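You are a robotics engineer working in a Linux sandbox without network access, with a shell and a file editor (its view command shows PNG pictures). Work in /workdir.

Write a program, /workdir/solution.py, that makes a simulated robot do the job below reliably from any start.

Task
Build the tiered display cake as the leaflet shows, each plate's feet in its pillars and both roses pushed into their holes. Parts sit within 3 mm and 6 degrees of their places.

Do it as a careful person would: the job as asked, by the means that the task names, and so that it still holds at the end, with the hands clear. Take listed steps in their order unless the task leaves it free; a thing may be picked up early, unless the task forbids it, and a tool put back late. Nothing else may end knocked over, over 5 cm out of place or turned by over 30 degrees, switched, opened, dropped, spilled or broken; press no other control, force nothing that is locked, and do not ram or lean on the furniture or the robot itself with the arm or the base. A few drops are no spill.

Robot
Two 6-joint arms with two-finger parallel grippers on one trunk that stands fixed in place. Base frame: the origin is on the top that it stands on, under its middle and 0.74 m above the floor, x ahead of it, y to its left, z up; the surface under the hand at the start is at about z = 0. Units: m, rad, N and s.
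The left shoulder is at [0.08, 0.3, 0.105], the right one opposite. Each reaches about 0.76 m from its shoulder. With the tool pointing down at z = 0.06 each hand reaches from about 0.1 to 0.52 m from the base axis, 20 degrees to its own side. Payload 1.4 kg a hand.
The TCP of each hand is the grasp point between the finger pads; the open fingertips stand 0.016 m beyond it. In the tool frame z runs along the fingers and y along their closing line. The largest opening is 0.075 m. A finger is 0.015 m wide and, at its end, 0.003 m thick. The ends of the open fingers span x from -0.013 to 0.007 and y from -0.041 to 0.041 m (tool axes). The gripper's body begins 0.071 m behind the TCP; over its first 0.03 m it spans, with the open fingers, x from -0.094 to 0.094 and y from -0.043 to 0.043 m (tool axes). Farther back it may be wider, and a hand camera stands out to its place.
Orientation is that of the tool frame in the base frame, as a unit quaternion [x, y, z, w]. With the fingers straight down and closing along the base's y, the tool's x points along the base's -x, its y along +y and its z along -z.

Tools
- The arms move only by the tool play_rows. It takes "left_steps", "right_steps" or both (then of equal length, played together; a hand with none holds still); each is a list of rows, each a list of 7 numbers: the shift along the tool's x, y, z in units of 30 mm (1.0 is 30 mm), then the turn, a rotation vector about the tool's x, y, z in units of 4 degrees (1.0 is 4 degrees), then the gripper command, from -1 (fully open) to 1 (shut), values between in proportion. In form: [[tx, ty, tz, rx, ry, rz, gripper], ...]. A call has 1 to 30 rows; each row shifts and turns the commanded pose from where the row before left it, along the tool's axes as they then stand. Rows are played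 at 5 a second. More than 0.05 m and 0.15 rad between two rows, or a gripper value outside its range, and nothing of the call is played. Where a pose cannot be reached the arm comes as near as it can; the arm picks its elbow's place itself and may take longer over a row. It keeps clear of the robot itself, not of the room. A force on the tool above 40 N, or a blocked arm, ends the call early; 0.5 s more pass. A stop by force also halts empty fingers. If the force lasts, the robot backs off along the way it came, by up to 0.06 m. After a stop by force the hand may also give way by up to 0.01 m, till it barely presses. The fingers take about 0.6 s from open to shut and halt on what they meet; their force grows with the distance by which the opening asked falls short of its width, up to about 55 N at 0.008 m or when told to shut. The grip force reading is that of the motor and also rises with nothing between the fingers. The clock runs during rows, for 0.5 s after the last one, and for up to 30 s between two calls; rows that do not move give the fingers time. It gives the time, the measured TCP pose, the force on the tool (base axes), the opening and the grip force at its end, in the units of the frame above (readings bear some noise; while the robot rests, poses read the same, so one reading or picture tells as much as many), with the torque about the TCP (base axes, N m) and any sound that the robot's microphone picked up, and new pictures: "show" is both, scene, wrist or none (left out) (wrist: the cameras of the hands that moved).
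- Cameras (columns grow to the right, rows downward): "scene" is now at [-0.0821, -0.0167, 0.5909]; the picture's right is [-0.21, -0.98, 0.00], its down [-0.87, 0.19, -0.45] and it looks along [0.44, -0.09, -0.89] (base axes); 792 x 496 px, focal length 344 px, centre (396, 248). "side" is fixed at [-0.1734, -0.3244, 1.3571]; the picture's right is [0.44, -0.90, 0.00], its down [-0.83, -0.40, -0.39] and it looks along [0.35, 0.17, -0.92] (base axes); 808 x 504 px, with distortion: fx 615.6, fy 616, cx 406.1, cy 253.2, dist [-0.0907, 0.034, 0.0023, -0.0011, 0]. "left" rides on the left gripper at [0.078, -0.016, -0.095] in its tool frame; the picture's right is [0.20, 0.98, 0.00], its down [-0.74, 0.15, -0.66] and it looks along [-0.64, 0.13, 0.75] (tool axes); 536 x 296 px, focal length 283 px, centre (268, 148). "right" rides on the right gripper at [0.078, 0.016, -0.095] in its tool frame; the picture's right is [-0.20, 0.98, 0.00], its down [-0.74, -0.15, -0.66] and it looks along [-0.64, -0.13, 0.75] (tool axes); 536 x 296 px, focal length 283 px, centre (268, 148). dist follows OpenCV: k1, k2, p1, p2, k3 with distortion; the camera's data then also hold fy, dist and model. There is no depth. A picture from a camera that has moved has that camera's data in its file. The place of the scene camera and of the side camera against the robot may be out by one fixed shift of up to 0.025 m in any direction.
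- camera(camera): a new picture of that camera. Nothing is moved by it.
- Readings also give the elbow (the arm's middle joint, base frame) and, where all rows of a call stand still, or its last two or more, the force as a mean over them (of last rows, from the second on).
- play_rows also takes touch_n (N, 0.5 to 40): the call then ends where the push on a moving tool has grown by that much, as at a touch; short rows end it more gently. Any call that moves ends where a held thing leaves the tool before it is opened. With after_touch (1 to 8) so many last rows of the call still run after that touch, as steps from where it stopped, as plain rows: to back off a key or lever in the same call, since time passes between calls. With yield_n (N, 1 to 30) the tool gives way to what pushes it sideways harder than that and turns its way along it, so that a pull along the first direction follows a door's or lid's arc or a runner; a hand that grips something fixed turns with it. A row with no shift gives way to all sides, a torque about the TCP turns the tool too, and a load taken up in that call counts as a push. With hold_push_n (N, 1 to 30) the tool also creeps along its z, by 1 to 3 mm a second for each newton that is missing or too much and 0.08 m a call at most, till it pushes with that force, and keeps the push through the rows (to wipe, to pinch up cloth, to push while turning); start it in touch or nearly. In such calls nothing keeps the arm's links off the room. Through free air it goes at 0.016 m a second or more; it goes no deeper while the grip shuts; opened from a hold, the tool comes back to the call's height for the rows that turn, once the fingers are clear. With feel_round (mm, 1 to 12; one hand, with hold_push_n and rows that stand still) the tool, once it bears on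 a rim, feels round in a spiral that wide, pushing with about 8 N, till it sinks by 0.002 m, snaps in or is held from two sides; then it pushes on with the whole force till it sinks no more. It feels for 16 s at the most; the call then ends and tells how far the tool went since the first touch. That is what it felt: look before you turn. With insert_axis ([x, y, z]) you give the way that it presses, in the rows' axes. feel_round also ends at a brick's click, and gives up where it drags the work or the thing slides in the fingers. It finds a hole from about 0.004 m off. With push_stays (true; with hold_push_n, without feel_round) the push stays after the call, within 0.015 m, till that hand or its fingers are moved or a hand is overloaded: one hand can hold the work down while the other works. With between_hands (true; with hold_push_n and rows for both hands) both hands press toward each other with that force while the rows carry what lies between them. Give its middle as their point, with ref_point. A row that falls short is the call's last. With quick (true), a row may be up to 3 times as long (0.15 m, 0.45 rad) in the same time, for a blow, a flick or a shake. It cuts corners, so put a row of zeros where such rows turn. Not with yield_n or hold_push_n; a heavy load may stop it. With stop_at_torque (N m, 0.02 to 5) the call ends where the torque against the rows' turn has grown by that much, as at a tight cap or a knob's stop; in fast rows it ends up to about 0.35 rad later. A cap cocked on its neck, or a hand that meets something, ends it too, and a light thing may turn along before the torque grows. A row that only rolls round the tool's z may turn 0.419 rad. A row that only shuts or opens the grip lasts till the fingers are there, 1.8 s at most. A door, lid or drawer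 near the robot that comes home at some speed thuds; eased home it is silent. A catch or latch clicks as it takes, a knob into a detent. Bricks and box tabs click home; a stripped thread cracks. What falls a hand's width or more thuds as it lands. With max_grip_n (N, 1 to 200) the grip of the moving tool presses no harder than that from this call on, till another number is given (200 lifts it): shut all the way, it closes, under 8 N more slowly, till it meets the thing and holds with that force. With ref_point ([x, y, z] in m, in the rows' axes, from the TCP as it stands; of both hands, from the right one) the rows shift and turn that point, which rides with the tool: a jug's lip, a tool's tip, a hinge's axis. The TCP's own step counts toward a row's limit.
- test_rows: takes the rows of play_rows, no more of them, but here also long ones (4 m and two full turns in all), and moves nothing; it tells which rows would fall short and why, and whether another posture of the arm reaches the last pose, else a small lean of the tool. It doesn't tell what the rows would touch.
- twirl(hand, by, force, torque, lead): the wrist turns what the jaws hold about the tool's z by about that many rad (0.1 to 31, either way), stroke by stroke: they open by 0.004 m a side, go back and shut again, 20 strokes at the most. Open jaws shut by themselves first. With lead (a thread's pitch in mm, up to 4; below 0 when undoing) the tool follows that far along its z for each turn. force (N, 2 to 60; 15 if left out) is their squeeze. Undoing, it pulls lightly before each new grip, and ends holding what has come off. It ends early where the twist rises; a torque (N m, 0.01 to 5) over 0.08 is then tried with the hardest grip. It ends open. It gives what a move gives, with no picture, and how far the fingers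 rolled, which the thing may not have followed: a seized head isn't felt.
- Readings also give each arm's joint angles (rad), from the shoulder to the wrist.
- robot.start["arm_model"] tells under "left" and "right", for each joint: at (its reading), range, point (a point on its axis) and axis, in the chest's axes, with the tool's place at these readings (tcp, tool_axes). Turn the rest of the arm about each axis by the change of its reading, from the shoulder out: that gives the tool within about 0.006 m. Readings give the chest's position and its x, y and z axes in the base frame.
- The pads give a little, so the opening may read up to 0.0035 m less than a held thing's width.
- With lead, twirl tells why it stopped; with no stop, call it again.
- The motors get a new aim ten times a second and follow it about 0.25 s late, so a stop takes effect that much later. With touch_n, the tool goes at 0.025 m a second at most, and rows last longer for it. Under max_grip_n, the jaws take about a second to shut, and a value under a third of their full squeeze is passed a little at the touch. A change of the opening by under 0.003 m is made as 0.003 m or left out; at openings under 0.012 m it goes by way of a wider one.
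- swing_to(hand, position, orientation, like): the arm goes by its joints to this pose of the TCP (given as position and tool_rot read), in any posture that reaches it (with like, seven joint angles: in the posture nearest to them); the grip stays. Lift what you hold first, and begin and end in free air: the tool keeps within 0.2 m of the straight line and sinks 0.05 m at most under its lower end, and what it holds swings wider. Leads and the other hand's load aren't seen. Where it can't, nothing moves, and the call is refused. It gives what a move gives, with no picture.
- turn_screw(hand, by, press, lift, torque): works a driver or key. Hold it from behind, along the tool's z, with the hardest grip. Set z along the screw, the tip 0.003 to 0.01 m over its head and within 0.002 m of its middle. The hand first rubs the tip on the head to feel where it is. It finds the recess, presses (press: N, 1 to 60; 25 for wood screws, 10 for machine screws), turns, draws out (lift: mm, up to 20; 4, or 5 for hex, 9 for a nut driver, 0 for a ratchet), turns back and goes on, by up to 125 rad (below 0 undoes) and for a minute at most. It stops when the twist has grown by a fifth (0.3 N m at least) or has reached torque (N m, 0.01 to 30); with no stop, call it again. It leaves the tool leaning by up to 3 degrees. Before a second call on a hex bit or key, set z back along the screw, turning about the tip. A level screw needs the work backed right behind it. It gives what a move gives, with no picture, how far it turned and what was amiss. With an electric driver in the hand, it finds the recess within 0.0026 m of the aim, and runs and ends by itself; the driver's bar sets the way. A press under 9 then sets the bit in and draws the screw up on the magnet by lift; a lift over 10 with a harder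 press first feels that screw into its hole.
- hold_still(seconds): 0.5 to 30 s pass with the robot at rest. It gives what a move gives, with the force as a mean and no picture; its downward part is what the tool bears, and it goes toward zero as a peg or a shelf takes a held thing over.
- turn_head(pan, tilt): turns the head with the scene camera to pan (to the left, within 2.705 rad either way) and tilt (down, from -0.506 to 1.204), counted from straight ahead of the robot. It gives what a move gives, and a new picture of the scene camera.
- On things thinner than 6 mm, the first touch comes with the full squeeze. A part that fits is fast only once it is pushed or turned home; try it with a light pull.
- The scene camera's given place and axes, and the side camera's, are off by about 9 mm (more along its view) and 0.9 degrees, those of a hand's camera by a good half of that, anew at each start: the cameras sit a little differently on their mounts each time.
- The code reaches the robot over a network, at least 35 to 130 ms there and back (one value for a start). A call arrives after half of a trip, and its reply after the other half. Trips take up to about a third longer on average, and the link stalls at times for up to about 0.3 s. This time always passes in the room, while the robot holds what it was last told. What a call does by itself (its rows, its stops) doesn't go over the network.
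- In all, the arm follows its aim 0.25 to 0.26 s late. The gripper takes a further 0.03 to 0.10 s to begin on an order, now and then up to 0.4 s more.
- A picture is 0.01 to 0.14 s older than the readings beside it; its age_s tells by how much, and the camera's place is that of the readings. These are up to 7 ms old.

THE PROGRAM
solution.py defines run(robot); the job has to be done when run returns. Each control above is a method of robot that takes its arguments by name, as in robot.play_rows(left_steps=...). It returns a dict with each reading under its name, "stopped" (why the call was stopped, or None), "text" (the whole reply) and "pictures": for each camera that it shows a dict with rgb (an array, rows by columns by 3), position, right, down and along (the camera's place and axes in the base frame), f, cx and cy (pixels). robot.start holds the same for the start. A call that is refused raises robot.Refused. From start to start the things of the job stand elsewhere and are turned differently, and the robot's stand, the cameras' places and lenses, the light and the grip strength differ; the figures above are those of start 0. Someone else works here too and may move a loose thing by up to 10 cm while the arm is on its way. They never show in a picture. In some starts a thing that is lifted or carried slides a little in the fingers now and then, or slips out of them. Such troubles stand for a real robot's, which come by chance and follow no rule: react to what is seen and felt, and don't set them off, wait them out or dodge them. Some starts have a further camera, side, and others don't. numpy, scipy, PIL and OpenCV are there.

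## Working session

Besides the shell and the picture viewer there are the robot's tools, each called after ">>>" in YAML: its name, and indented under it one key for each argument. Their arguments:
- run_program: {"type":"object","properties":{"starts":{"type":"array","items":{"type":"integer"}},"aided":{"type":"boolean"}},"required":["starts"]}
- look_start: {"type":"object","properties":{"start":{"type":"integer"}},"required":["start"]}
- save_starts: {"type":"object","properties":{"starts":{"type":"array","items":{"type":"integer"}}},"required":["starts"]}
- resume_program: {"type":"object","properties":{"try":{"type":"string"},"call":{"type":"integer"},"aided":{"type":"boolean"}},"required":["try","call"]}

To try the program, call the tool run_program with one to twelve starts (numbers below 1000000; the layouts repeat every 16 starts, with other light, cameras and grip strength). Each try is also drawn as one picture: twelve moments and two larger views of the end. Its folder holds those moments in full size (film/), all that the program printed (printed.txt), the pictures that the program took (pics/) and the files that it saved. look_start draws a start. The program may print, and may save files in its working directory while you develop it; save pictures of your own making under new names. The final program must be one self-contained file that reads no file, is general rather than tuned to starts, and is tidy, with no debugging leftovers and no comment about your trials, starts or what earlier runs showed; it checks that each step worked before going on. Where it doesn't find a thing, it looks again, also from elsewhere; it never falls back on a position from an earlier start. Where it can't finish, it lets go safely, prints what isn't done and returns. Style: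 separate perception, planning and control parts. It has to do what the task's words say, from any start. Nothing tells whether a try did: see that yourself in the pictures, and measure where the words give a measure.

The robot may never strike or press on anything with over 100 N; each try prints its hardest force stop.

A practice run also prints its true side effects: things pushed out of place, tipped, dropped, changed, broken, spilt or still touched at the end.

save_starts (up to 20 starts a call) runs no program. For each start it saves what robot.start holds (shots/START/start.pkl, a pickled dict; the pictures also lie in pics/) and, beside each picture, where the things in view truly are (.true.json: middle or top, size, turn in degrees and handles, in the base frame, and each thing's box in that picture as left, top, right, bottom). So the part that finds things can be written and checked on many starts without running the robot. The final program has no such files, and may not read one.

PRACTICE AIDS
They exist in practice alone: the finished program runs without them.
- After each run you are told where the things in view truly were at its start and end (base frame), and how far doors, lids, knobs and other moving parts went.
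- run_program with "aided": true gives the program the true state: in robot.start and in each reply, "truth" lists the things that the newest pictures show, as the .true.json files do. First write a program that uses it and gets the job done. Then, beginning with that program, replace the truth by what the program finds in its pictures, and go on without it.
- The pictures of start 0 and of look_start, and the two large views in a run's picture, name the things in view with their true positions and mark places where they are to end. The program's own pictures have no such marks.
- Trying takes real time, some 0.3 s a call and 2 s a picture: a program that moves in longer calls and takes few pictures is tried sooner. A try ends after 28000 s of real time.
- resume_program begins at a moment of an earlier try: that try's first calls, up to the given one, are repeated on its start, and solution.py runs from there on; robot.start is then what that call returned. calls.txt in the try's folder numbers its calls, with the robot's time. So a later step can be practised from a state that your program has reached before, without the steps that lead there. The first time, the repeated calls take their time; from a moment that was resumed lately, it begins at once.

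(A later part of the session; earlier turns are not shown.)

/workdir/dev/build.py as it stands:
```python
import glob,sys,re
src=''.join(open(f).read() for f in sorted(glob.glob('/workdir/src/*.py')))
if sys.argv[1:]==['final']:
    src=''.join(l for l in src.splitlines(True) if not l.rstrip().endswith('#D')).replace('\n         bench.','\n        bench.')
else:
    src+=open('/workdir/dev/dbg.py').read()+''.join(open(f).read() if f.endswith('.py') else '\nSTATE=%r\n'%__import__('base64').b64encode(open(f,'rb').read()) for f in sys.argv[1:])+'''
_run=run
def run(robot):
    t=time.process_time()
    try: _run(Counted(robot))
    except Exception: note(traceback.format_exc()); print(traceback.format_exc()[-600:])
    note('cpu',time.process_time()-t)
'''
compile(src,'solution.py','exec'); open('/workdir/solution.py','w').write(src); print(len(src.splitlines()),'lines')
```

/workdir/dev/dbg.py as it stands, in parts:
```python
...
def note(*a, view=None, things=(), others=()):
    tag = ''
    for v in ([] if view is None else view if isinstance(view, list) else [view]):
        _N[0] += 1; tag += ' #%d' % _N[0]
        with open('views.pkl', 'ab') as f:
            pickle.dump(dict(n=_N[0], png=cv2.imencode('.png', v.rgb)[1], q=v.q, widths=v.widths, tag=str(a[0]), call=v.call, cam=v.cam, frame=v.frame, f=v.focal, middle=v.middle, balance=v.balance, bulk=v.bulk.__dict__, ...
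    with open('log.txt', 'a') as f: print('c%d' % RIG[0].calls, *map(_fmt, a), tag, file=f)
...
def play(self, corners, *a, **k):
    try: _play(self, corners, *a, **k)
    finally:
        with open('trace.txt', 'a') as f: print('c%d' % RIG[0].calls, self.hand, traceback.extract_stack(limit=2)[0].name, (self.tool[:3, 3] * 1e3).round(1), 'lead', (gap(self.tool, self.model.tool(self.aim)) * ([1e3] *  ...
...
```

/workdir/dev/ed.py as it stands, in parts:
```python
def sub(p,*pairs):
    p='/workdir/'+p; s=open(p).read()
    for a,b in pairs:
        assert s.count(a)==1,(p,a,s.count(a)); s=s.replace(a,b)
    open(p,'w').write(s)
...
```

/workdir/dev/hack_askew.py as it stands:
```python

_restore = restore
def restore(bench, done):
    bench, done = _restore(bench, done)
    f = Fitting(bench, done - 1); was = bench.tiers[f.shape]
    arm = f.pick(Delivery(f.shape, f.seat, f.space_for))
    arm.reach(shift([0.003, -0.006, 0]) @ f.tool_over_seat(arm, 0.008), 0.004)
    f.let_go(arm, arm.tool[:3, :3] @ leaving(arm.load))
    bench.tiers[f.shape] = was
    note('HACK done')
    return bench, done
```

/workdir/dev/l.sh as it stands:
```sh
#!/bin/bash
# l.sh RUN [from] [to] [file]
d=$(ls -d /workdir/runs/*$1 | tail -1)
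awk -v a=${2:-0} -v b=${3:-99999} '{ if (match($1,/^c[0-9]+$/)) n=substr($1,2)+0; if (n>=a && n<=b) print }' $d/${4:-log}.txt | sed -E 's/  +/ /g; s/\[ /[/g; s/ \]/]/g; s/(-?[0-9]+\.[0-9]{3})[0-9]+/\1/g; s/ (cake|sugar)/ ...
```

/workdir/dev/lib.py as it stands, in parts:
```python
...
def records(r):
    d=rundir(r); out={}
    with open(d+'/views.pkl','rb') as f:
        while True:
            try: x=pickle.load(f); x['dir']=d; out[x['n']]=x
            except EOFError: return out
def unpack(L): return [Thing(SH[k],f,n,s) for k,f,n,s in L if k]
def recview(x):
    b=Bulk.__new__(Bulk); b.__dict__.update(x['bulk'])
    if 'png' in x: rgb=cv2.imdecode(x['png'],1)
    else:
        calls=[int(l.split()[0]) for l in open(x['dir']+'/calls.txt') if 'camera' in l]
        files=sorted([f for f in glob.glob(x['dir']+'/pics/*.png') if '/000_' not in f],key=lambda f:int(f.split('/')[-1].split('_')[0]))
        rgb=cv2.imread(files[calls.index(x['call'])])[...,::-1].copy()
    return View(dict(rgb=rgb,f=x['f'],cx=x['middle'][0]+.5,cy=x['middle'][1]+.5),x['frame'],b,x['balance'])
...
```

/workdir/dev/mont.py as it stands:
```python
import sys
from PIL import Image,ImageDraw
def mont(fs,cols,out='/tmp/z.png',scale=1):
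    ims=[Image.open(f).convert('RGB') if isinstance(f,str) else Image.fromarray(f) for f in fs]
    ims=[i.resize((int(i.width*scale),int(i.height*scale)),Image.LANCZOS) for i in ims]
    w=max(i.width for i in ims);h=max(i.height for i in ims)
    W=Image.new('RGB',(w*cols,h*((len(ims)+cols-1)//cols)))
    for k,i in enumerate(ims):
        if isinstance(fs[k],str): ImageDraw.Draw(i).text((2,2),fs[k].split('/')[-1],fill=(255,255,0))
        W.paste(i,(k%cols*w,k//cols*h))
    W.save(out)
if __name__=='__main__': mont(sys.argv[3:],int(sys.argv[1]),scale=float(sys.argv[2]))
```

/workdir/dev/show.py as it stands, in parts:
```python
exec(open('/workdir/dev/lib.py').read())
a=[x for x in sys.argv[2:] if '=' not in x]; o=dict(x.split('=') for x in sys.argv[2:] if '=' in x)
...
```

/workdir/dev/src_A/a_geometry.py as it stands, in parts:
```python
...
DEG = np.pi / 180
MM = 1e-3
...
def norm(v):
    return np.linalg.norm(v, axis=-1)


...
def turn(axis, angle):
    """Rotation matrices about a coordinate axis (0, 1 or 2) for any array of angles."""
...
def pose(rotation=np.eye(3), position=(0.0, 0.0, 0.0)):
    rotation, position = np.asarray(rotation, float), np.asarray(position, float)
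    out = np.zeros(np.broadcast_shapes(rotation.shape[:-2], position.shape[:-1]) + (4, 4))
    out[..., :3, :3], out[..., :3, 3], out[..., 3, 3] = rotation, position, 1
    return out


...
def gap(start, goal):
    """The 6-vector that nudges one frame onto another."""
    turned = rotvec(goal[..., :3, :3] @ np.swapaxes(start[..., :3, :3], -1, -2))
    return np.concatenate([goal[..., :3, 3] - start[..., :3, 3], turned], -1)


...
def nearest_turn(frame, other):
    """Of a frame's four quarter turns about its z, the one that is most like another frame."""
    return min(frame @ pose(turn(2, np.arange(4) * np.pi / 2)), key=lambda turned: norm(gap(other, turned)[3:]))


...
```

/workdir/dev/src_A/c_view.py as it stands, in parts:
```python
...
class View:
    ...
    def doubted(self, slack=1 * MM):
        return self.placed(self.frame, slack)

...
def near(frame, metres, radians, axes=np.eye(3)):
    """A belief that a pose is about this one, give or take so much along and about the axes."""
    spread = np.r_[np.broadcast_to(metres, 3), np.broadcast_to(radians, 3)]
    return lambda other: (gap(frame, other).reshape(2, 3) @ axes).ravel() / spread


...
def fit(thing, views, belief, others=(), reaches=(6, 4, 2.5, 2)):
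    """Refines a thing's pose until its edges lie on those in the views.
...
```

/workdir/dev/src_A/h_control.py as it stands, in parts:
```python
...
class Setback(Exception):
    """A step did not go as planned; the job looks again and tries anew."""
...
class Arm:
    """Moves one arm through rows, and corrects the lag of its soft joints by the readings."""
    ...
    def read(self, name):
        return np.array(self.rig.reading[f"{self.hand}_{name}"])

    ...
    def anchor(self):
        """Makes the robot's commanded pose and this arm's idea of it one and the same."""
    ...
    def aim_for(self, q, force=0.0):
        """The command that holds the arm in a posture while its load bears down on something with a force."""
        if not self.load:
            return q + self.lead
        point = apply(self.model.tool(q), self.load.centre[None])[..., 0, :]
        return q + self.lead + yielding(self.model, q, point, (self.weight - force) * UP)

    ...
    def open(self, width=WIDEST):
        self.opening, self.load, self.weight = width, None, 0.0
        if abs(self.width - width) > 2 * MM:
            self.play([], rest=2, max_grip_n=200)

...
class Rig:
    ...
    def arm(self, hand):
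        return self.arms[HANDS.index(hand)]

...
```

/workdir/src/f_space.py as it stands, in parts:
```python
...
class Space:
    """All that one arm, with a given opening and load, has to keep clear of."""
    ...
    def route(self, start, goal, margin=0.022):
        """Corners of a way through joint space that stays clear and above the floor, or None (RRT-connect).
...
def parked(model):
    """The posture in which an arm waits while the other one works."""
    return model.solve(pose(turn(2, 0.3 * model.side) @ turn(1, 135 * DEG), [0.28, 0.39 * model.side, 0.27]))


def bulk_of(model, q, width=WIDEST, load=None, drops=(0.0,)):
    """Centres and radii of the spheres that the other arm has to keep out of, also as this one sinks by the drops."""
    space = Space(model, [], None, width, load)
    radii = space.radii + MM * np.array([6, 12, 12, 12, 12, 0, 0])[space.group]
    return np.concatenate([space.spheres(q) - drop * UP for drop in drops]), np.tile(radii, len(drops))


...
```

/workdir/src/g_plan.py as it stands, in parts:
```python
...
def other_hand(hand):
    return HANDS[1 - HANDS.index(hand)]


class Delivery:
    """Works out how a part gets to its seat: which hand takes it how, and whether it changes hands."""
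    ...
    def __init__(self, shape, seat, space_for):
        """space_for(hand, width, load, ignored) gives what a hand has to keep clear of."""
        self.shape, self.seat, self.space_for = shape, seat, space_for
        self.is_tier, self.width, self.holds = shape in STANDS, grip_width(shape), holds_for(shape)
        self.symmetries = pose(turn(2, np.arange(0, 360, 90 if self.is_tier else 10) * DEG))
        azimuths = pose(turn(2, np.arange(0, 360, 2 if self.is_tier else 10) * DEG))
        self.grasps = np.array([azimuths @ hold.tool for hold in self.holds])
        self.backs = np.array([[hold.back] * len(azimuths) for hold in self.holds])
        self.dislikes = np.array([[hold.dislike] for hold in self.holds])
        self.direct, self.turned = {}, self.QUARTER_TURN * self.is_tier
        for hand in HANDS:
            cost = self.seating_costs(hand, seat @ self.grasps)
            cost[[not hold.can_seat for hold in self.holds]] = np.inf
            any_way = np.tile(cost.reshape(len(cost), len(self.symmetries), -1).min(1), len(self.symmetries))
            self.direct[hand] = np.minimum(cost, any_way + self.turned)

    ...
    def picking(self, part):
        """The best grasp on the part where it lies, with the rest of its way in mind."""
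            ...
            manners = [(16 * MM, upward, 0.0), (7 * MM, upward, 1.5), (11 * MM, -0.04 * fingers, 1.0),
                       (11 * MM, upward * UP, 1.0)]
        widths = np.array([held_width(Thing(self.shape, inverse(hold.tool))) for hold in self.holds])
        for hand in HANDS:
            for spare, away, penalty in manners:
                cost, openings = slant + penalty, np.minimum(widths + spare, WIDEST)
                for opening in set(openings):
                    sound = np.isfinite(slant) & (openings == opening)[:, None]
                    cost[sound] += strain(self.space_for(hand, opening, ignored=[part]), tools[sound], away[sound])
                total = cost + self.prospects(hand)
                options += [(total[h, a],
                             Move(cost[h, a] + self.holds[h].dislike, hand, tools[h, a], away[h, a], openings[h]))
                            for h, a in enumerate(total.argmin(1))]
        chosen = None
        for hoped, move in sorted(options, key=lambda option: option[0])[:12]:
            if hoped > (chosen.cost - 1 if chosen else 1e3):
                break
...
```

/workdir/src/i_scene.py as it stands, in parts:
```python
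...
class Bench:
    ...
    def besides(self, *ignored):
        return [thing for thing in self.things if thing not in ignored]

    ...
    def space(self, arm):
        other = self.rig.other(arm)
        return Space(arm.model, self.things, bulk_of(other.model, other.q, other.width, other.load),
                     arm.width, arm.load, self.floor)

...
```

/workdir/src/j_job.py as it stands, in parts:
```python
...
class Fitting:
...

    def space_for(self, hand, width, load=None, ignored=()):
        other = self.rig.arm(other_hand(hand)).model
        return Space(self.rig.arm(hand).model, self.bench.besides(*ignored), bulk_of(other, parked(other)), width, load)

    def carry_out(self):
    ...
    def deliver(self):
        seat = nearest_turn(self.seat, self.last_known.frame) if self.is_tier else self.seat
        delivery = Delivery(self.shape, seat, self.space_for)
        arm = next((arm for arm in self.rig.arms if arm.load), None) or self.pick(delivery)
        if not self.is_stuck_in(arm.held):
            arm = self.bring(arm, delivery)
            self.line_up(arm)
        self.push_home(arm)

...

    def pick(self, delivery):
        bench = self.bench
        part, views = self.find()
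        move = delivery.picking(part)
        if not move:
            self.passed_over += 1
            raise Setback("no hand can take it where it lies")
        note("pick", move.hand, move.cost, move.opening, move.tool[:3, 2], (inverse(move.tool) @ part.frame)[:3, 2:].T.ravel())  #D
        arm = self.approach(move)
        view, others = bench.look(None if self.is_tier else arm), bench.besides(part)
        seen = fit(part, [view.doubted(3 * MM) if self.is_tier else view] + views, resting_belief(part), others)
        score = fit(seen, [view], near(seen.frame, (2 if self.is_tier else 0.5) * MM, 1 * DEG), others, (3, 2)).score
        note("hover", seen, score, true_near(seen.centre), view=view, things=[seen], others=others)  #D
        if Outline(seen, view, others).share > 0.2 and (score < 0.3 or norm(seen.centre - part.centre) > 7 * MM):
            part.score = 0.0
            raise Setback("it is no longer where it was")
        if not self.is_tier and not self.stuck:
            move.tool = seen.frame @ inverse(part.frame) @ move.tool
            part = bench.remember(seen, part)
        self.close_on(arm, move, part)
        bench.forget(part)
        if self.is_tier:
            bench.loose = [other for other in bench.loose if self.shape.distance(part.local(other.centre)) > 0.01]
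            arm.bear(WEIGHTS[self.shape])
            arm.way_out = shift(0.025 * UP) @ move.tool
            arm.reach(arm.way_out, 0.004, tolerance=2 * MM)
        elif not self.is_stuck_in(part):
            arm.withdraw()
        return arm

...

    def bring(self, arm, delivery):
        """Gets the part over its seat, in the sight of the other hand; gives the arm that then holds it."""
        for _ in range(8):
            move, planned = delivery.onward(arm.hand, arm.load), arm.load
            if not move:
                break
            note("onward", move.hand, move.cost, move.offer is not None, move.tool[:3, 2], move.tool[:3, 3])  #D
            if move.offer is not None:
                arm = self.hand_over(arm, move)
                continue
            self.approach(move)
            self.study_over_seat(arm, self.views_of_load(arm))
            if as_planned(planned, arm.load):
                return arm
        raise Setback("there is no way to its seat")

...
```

```bash
cd /workdir && cat > /tmp/e.py <<'EOF'
exec(open('/workdir/dev/ed.py').read())
sub('src/g_plan.py',
('space_for(hand, width, load, ignored) gives','space_for(hand, width, load) gives'),
('self.space_for(hand, opening, ignored=[part])','self.space_for(hand, opening)'))
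sub('src/j_job.py',
('''    def space_for(self, hand, width, load=None, ignored=()):
        other = self.rig.arm(other_hand(hand)).model
        return Space(self.rig.arm(hand).model, self.bench.besides(*ignored), bulk_of(other, parked(other)), width, load)
''','''    def space_for(self, hand, width, load=None):
        model, other = self.rig.arm(hand).model, self.rig.arm(other_hand(hand)).model
        return Space(model, self.bench.besides(self.last_known), bulk_of(other, parked(other)), width, load)

    def delivery(self):
        seat = nearest_turn(self.seat, self.last_known.frame) if self.is_tier else self.seat
        return Delivery(self.shape, seat, self.space_for)
'''),
('''        seat = nearest_turn(self.seat, self.last_known.frame) if self.is_tier else self.seat
        delivery = Delivery(self.shape, seat, self.space_for)
''',''),
('self.pick(delivery)','self.pick()'),
('self.bring(arm, delivery)','self.bring(arm)'),
('def pick(self, delivery):','def pick(self):'),
('''        move = delivery.picking(part)
''','''        self.last_known = part
        move = self.delivery().picking(part)
'''),
('def bring(self, arm, delivery):','def bring(self, arm):'),
('''        for _ in range(8):
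            move, planned''','''        delivery = self.delivery()
        for _ in range(8):
            move, planned'''))
sub('dev/hack_askew.py',('f.pick(Delivery(f.shape, f.seat, f.space_for))','f.pick()'))
EOF
python3 /tmp/e.py; python3 dev/build.py $(ls runs/040_start48/state*.pkl | tail -1) dev/hack_askew.py
```

```text
2494 lines
```

>>> resume_program:
  try: "runs/040_start48"
  call: 610
  aided: true

```text
start 48: the program ran to its end; ended at 1564 s after 201 calls; force stops 0; side effects: none; picture: runs/042_start48/film.png
truly, at the start (base frame, m): middle cake tier middle [0.29, -0.4, 0.063], turned -90.0 degrees; top cake tier middle [0.455, -0.405, 0.06], turned -90.0 degrees; tall pillar middle [0.188, 0.064, 0.032], turned -111.0 degrees; short pillar middle [0.136, -0.097, 0.009], turned 26.0 degrees; tall pillar middle [0.113, 0.194, 0.032], turned 49.0 degrees; short pillar middle [0.217, 0.174, 0.009], turned 101.0 degrees; tall pillar middle [0.445, 0.234, 0.032], turned -107.0 degrees; short pillar middle [0.495, -0.13, 0.009], turned -177.0 degrees; tall pillar middle [0.214, 0.11, 0.032], turned 165.0 degrees; short pillar middle [0.412, 0.027, 0.009], turned 133.0 degrees; pink sugar rose middle [0.467, -0.037, 0.019], turned 66.0 degrees; red sugar rose middle [0.439, 0.167, 0.019], turned 26.0 degrees; bottom cake tier middle [0.31, -0.15, 0.032], turned -90.0 degrees; leaflet middle [0.606, 0.101, 0.133], turned -89.0 degrees
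truly, at the end (base frame, m): middle cake tier middle [0.309, -0.15, 0.135], turned -90.0 degrees; top cake tier middle [0.31, -0.149, 0.22], turned -90.0 degrees; short pillar middle [0.332, -0.172, 0.176], turned 168.0 degrees; short pillar middle [0.288, -0.172, 0.176], turned 14.0 degrees; short pillar middle [0.288, -0.128, 0.176], turned 33.0 degrees; tall pillar middle [0.273, -0.113, 0.083], turned -155.0 degrees; short pillar middle [0.331, -0.128, 0.176], turned -11.0 degrees; red sugar rose middle [0.31, -0.149, 0.25], turned 65.0 degrees; bottom cake tier middle [0.31, -0.15, 0.032], turned -90.0 degrees
red rose: the top tier is not seen where it was
red rose: the top tier is not seen where it was
top tier: it does not sit in its place
```

```bash
cd /workdir && W=200 dev/l.sh 042_start48 600 900 log | grep -v anchor
```

```text
c612 stock [] #1
c612 pick left 0 .026 [.313 -.949 .000] [-. 1. . -.049 -.002 .028] 
c619 hover < [.311 -.149 .219] tilt .4 az 171 s .60> .728 TRUE top tier [.309, -.15, .22] tilt 0 yaw -90.0 #2
c627 closing [.119 .464 -.576 .046 -.170 -.058] 
c628 gripped .003 
c643 HACK done 
c643 checkpoint 11 red rose 
c646 stock [<red rose [.440 .166 .018] tilt .0 az -158 s .62>] #3
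c651 located <red rose [.440 .166 .018] tilt .0 az -158 s .62> <red rose [.441 .167 .020] tilt .2 az 128 s .53> TRUE red rose [.439, .167, .019] tilt 0 yaw 26.0 #4 #5
c651 pick right 4.91 .049 [.510 .391 -.766] [-.642 . -.766 .007 . .018] 
c657 hover <red rose [.440 .166 .020] tilt 1.3 az 37 s .52> .495 TRUE red rose [.439, .167, .019] tilt 0 yaw 26.0 #6
c671 closing [-.695 .788 1.779 .207 -.134 .022] 
c672 gripped .032 
c673 onward right 3.38 False [.507 .393 -.766] [.307 -.154 .261] 
c681 SETBACK the top tier is not seen where it was 
c685 follow < [.311 -.151 .032] tilt .0 az 0 s .83> < [.312 -.151 .031] tilt .0 az 67 s .37> [.682 -.177 . . . .] #7
c685 onward right 3.38 False [.507 .393 -.766] [.307 -.154 .261] 
c692 SETBACK the top tier is not seen where it was 
c707 follow < [.311 -.150 .032] tilt .0 az -168 s .50> < [.311 -.151 .032] tilt .1 az 141 s .41> [-.173 .033 . . . .] #8
c707 checkpoint 10 top tier 
c709 check < [.315 -.157 .225] tilt 4.2 az 157 s .35> [8.292 5.876 4.155] TRUE top tier [.311, -.158, .227] tilt 0 yaw -90.0 [.35] #9
c711 check < [.313 -.157 .225] tilt 4.5 az 106 s .29> [7.686 5.522 4.464] TRUE top tier [.311, -.158, .227] tilt 0 yaw -90.0 [.3 .27] #10 #11
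c715 check < [.314 -.157 .226] tilt .4 az 65 s .55> [7.031 6.862 .383] TRUE top tier [.311, -.158, .227] tilt 0 yaw -90.0 [.61 .38 .65] #12 #13 #14
c715 SETBACK it does not sit in its place 
c717 stock [] #15
c717 pick left 0 .026 [.742 -.669 .003] [-. 1. . -.049 -.002 .028] 
c722 hover < [.312 -.158 .226] tilt .5 az 176 s .54> .553 TRUE top tier [.311, -.158, .227] tilt 0 yaw -90.0 #16
c730 closing [-.076 -.320 .140 -.057 -.139 -.135] 
c731 gripped .003 
c733 onward left 0 False [.723 -.690 -.002] [.325 -.095 .203] 
c740 held < [.313 -.150 .255] tilt .5 az -38 s .63> [.442 -.515 .697 .271 .217 -1.897] TRUE top tier [.311, -.15, .255] tilt 0 yaw -92.0 [.74 .55] #17 #18
c744 held < [.310 -.150 .231] tilt .5 az -157 s .67> [-1.099 .07 .340 .103 -.320 -1.052] TRUE top tier [.309, -.15, .231] tilt 0 yaw -90.0 [.67] #19
c744 aimed 1.23 .872 
c745 lowered .001 [.434 -.095 -.840 .135 -.225 .306] 
c746 pressed 2 1.95e-05 [.323 .058 -.346 -.326 .007 .281] 
c751 check < [.310 -.151 .22] tilt .2 az -149 s .64> [1.339 .511 .215] TRUE top tier [.31, -.15, .22] tilt 0 yaw -89.0 [.64] #20
c751 checkpoint 11 red rose 
c755 stock [<red rose [.181 .043 .013] tilt 57.8 az 4 s .72>] #21
c760 located <red rose [.181 .043 .013] tilt 57.8 az 4 s .72> <red rose [.179 .043 .012] tilt 58.1 az 5 s .61> TRUE red rose [.177, .045, .013] tilt 54 yaw -21.0 #22 #23
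c760 pick right 3.63 .049 [.204 .018 -.978] [-.939 -. -.342 .010 -. .008] 
c766 hover <red rose [.179 .043 .013] tilt 56.7 az 5 s .62> .595 TRUE red rose [.177, .045, .013] tilt 54 yaw -21.0 #24
c773 closing [.266 .077 .195 .116 -.259 -.258] 
c774 gripped .032 
c775 onward right 3.66 False [.148 .927 -.344] [.311 -.154 .256] 
c784 held <red rose [.311 -.151 .287] tilt 1.3 az -100 s .38> [-.351 .271 1.712 1.127 -.077 .003] TRUE red rose [.31, -.15, .287] tilt 2 yaw 65.0 [.35 .35 .53] #25 #26 #27
c794 held <red rose [.311 -.151 .271] tilt .5 az -57 s .37> [.077 -.116 -.354 .326 .718 .004] TRUE red rose [.31, -.15, .271] tilt 1 yaw 65.0 [.55 .32] #28 #29
c794 aimed .383 .514 
c796 lowered .009 [-.313 -1.439 -9.540 -1.287 2.135 -.540] 
c797 pressed 4 .008 [-.873 .160 -8.877 -.444 .591 .257] 
c798 pressed 8 .005 [-1.402 .948 -5.149 .186 -.160 .290] 
c799 pressed 12 -.001 [-1.647 1.475 1.767 .441 -.777 .525] 
c800 pressed 16 -.003 [-1.981 1.246 3.577 .442 -.512 .781] 
c803 lean [.600 .728 -.] .674 TRUE top tier [.31, -.149, .22] tilt 0 yaw -90.0 #30 #31
c807 check <red rose [.311 -.151 .250] tilt 1.4 az -144 s .51> [.108 .513 1.446] TRUE red rose [.31, -.149, .25] tilt 1 yaw 65.0 [.55 .49] #32 #33
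c809 cpu 49.2 
```

```bash
cd /workdir && cat > dev/hack_drop.py <<'EOF'

_travel = Arm.travel; _dropped = []
def travel(self, space, goal, pace=0.03):
    if self.load and not _dropped:
        _dropped.append(1); way = [self.q] + space.route(self.q, goal)
        Q = np.concatenate([np.linspace(a, b, 2 + int(norm(a - b) / 0.05)) for a, b in zip(way, way[1:])])
        self.play(self.aim_for(Q[:int(len(Q) * DROP_AT)]), pace, rest=1)
        self.opening = 0.04; self.play([], rest=3); self.opening = 0.0; self.play([], rest=4)
        note('HACK dropped', self.held); self.anchor()
        raise Setback('the held thing left the tool')
    _travel(self, space, goal, pace)
Arm.travel = travel
DROP_AT = 0.5
EOF
python3 dev/build.py runs/040_start48/state_0284.pkl dev/hack_drop.py
```

```text
2496 lines
```

>>> resume_program:
  try: "runs/040_start48"
  call: 284
  aided: true

```text
start 48: the program ran to its end; ended at 750 s after 64 calls; force stops 0; side effects: none; picture: runs/043_start48/film.png
truly, at the start (base frame, m): middle cake tier middle [0.29, -0.4, 0.063], turned -90.0 degrees; top cake tier middle [0.455, -0.405, 0.06], turned -90.0 degrees; tall pillar middle [0.188, 0.064, 0.032], turned -111.0 degrees; short pillar middle [0.136, -0.097, 0.009], turned 26.0 degrees; tall pillar middle [0.113, 0.194, 0.032], turned 49.0 degrees; short pillar middle [0.217, 0.174, 0.009], turned 101.0 degrees; tall pillar middle [0.445, 0.234, 0.032], turned -107.0 degrees; short pillar middle [0.495, -0.13, 0.009], turned -177.0 degrees; tall pillar middle [0.214, 0.11, 0.032], turned 165.0 degrees; short pillar middle [0.412, 0.027, 0.009], turned 133.0 degrees; pink sugar rose middle [0.467, -0.037, 0.019], turned 66.0 degrees; red sugar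 rose middle [0.439, 0.167, 0.019], turned 26.0 degrees; bottom cake tier middle [0.31, -0.15, 0.032], turned -90.0 degrees; leaflet middle [0.606, 0.101, 0.133], turned -89.0 degrees
truly, at the end (base frame, m): middle cake tier middle [0.523, -0.3, 0.028], turned -44.0 degrees; top cake tier middle [0.45, -0.504, 0.025], turned -105.0 degrees; tall pillar middle [0.274, -0.187, 0.083], turned -29.0 degrees; short pillar middle [0.136, -0.097, 0.009], turned 26.0 degrees; tall pillar middle [0.347, -0.186, 0.083], turned -40.0 degrees; short pillar middle [0.217, 0.174, 0.009], turned 101.0 degrees; tall pillar middle [0.347, -0.113, 0.083], turned -155.0 degrees; short pillar middle [0.495, -0.13, 0.009], turned -177.0 degrees; tall pillar middle [0.274, -0.113, 0.083], turned -155.0 degrees; short pillar middle [0.412, 0.027, 0.009], turned 133.0 degrees; pink sugar rose middle [0.31, -0.151, 0.07], turned 177.0 degrees; red sugar rose middle [0.439, 0.167, 0.019], turned 26.0 degrees; bottom cake tier middle [0.31, -0.15, 0.032], turned -90.0 degrees
middle tier: the held thing left the tool
middle tier: no hand can take it where it lies
middle tier: no hand can take it where it lies
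middle tier: no hand can take it where it lies
middle tier: no hand can take it where it lies
middle tier: no hand can take it where it lies
middle tier: no hand can take it where it lies
middle tier: no hand can take it where it lies
middle tier: no hand can take it where it lies
middle tier: no hand can take it where it lies
middle tier: no hand can take it where it lies
middle tier: no hand can take it where it lies
middle tier: no hand can take it where it lies
middle tier: no hand can take it where it lies
middle tier: no hand can take it where it lies
middle tier: no hand can take it where it lies
Giving up: the middle tier could not be put in place. Not in place: middle tier, short pillar, short pillar, short pillar, short pillar, top tier, red rose.
```

```bash
cd /workdir && cat > /tmp/spin.py <<'EOF'
exec(open('/workdir/dev/lib.py').read())
import os,itertools
for d in sorted(glob.glob('/workdir/runs/0[34]*_start*')):
    if not os.path.exists(d+'/views.pkl') or int(d.split('/')[-1][:3])<36: continue
    R=records(d.split('/')[-1]); L=[x for x in R.values() if x['tag']=='held' and x['things'][0][0]=='TOP']
    for k,g in itertools.groupby(L,key=lambda x:x['things'][0][1].tobytes()):
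        g=list(g); V=[recview(x).doubted(0.3*MM) for x in g]; t=unpack(g[0]['things'])[0]; O=unpack(g[0]['others']); out=[]
        for a in (0,-30,-15,-8,8,15,30,45):
            s=replace(t,frame=t.frame@pose(turn(2,a*DEG))); r=fit(s,V,near(s.frame,2*MM,2*DEG),O,(8,5,3,2)); out.append((r.support,np.degrees(gap(t.frame,r.frame)[5])))
        out=np.array(out); print(d[-11:],len(g),'%.0f'%out[0,0],(out[1:,0]-out[0,0]).round(),out[:,1].round())
EOF
python3 /tmp/spin.py
```

```text
036_start22 2 265 [-19.   1.  -4.   0.  -4. -20. -19.] [ -1. -25.  -3.  -2.   1.   2.  31.  46.]
036_start22 1 127 [ -4.  -1.  -3.  -1.  -5. -30. -21.] [ -0. -30.  -2.  -2.   1.   2.  32.  49.]
036_start26 2 247 [-19.  -0.  -1.   1.  -2. -17. -18.] [  0. -30.  -2.  -1.   1.   2.  29.  45.]
036_start26 1 93 [-17.  -6.  -4.   0.  -2. -14. -14.] [ -0. -30. -10.  -6.   1.   4.  30.  45.]
036_start26 1 90 [-15. -10.  -6.   1.  -1. -16. -16.] [ -0. -30. -11.  -9.   1.   3.  30.  45.]
036_start27 2 252 [-21.  -8.  -4.  -4. -23. -27. -25.] [  0. -29.  -2.  -1.   1.  11.  31.  47.]
036_start27 1 147 [-25. -48.  -1.  -0.  -1. -41. -34.] [ -0. -31. -21.  -1.   1.   1.  32.  44.]
036_start27 1 140 [-23. -32.  -2.   0.  -2. -36. -31.] [  0. -31. -22.  -1.   1.   1.  33.  44.]
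037_start32 2 251 [-18.  -2.   1.  -4. -18. -22. -23.] [  0. -25.  -2.  -2.   1.  12.  31.  45.]
037_start32 1 120 [-11.  -7.  -3.  -3.  -5. -25. -19.] [ -0. -32.  -3.  -1.   2.   3.  32.  53.]
037_start33 2 275 [-27.  -9.  -7.  -0.  -4. -33. -31.] [  0. -27.  -2.  -1.   1.   2.  30.  45.]
037_start33 1 131 [ -5. -26.  -1.  -3.  -6. -34. -12.] [ -0. -33. -16.  -1.   2.   2.  32.  55.]
037_start35 2 257 [-18.  -0.   4.   2.   2. -16. -22.] [  0. -24.  -2.  -1.   1.   3.  30.  44.]
037_start35 1 119 [-12.  -5.  -2.  -5.  -7. -25. -16.] [ -0. -31.  -2.  -1.   1.   2.  31.  54.]
037_start38 2 248 [-20.  -0.  -1.  -1. -12. -21. -25.] [  0. -26.  -2.  -1.   1.   9.  30.  45.]
037_start38 1 124 [ -7. -18.  -2.   0.  -5. -28. -17.] [ -0. -31.  -9.  -1.   1.   2.  32.  50.]
037_start41 2 256 [-25.  -6.  -8.  -6. -20. -26. -28.] [ -0. -25.  -2.  -1.   1.  13.  30.  45.]
037_start41 1 112 [ -6.  -3.  -2.  -1.  -2. -23. -16.] [  0. -31.  -2.  -1.   2.   3.  32.  53.]
037_start42 2 261 [-20.  -7.   3.  -2. -13. -14. -24.] [  0. -26.  -4.  -1.   1.   8.  28.  47.]
037_start42 1 141 [-27. -32.  -1.  -2.  -3. -37. -34.] [ -0. -30. -22.  -1.   1.   1.  31.  44.]
039_start46 2 221 [-15.   0.  -1.   3.  -4. -20. -20.] [  0. -28.  -3.  -2.   2.   5.  30.  46.]
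039_start46 1 105 [ -4.  -3.  -1.  -0.  -3. -22. -15.] [ -0. -32.  -2.  -1.   2.   4.  31.  52.]
040_start44 2 250 [-21.  -5.  -3.   0.  -1. -25. -24.] [ -0. -26.  -2.  -1.   1.   2.  31.  46.]
040_start44 1 125 [ -9. -23.  -2.  -2.  -5. -26. -14.] [ -0. -33. -14.  -1.   2.   3.  32.  54.]
040_start46 2 225 [-16.  -2.  -1.  -4.  -5. -15. -23.] [ -0. -26.  -3.  -2.   2.   5.  31.  46.]
040_start46 1 101 [ -8.  -2.  -1.   1.  -1. -19. -17.] [ -0. -31.  -3.  -2.   2.   3.  32.  48.]
040_start48 2 258 [-18.  -1.  -0.   0. -16. -17. -22.] [ -0. -26.  -2.  -1.   1.  13.  30.  48.]
040_start48 1 118 [ -3.  -3.  -1.   1.  -4. -24.  -8.] [ -0. -34.  -2.  -1.   2.   3.  32.  53.]
040_start49 2 272 [-23.  -1.   0.  -1.  -3. -27. -28.] [  0. -26.  -1.  -1.   2.   3.  30.  46.]
040_start49 1 142 [ -6. -30.  -1.   1.  -3. -33.  -9.] [  0. -34. -14.  -1.   1.   2.  32.  54.]
040_start50 2 241 [-16.  -2.   5.  -1.  -0. -23. -24.] [ -0. -26.  -2.  -1.   1.   2.  31.  46.]
040_start50 1 123 [ -8. -25.  -1.  -3.  -5. -26. -12.] [ -0. -32. -19.  -1.   2.   3.  32.  55.]
040_start50 1 125 [-11. -24.  -3.  -4.  -6. -28. -18.] [ -0. -32.  -9.  -1.   2.   3.  31.  52.]
040_start51 2 251 [-13.  -4.   1.  -1.  -3. -19. -14.] [ -0. -25.  -3.  -2.   2.   4.  30.  46.]
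040_start51 1 120 [-11.  -4.  -1.  -2.  -1. -28. -16.] [ -0. -31.  -2.  -1.   2.   3.  31.  52.]
040_start52 2 274 [-26. -10.  -7.  -1. -15. -29. -27.] [ -0. -26.  -2.  -1.   1.   6.  31.  44.]
040_start52 1 136 [ -8. -21.  -2.  -3.  -8. -29. -15.] [ -0. -32. -21.  -1.   1.   2.  32.  55.]
040_start53 2 270 [-16.  -3.  -6.   1. -19. -26. -19.] [ -0. -25.  -3.  -2.   1.  12.  32.  46.]
040_start53 1 138 [-15. -31.   1.  -2.  -5. -32. -27.] [ -0. -32. -15.  -1.   1.   2.  32.  51.]
040_start53 1 130 [-10.  -3.   1.   0.  -1. -27. -19.] [ -0. -33.  -2.  -1.   1.   2.  31.  52.]
040_start54 2 233 [-13.   1.  -2.   5.   3. -17. -17.] [ -0. -26.  -2.  -1.   2.   3.  30.  45.]
040_start54 1 112 [ -1.  -4.  -3.  -2.  -4. -21.  -5.] [ -0. -34.  -2.  -1.   2.   4.  34.  53.]
040_start55 2 269 [-25.  -5.   3.  -2.  -1. -21. -20.] [  0. -29.  -1.  -0.   1.   2.  30.  45.]
040_start55 1 101 [-15.  -9.  -2.   4.   1. -15. -13.] [ -0. -33. -11.  -1.   1.   3.  29.  45.]
040_start60 2 281 [-21.  -2.  -4.   2.  -1. -23. -26.] [ -0. -25.  -2.  -1.   1.   2.  31.  45.]
040_start60 1 136 [-11.  -6.  -2.  -5.  -6. -33. -19.] [ -0. -32.  -2.  -1.   1.   2.  32.  54.]
040_start61 2 259 [-22.  -2.  -2.   1. -16. -17. -19.] [ -0. -25.  -2.  -1.   1.  13.  31.  45.]
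040_start61 1 134 [-16.  -6.  -6.  -6.  -7. -26. -20.] [ -0. -31.  -2.  -1.   1.   3.  32.  47.]
042_start48 2 280 [-15. -12.   1.  -1.  -1. -17. -19.] [ -0. -29. -13.  -1.   1.   2.  28.  47.]
042_start48 1 168 [-31. -13. -11.   1.  -2. -37. -36.] [ -0. -28. -11.  -6.   0.   3.  31.  49.]
```

```bash
cd /workdir && ls && ls src dev && wc -l src/*.py && cat dev/build.py
```

```text
dev
pics
runs
shots
solution.py
src
start0
dev:
base.py
build.py
cal1.py
cal2.py
cal3.py
cal4.py
cal5.py
cal6.py
dbg.py
dry.py
ed.py
final_A.py
hack_askew.py
hack_drop.py
heldset.py
kin.py
l.sh
lib.py
mont.py
names.py
p1.py
p2.py
p3.py
p4.py
plantest.py
rigat.py
s.sh
show.py
src_036
src_A
src_prewrap
stack.py
wrap.py
x1.py
x2.py
x3.py
x4.py
x5.py
x6.py
x7.py
x8.py

src:
a_geometry.py
b_shapes.py
c_view.py
d_find.py
e_calibrate.py
f_space.py
g_plan.py
h_control.py
i_scene.py
j_job.py
   244 src/a_geometry.py
   214 src/b_shapes.py
   241 src/c_view.py
   165 src/d_find.py
   112 src/e_calibrate.py
   170 src/f_space.py
   310 src/g_plan.py
   230 src/h_control.py
   313 src/i_scene.py
   413 src/j_job.py
  2412 total
import glob,sys,re
src=''.join(open(f).read() for f in sorted(glob.glob('/workdir/src/*.py')))
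if sys.argv[1:]==['final']:
    src=''.join(l for l in src.splitlines(True) if not l.rstrip().endswith('#D')).replace('\n         bench.','\n        bench.')
else:
    src+=open('/workdir/dev/dbg.py').read()+''.join(open(f).read() if f.endswith('.py') else '\nSTATE=%r\n'%__import__('base64').b64encode(open(f,'rb').read()) for f in sys.argv[1:])+'''
_run=run
def run(robot):
    t=time.process_time()
    try: _run(Counted(robot))
    except Exception: note(traceback.format_exc()); print(traceback.format_exc()[-600:])
    note('cpu',time.process_time()-t)
'''
compile(src,'solution.py','exec'); open('/workdir/solution.py','w').write(src); print(len(src.splitlines()),'lines')
```

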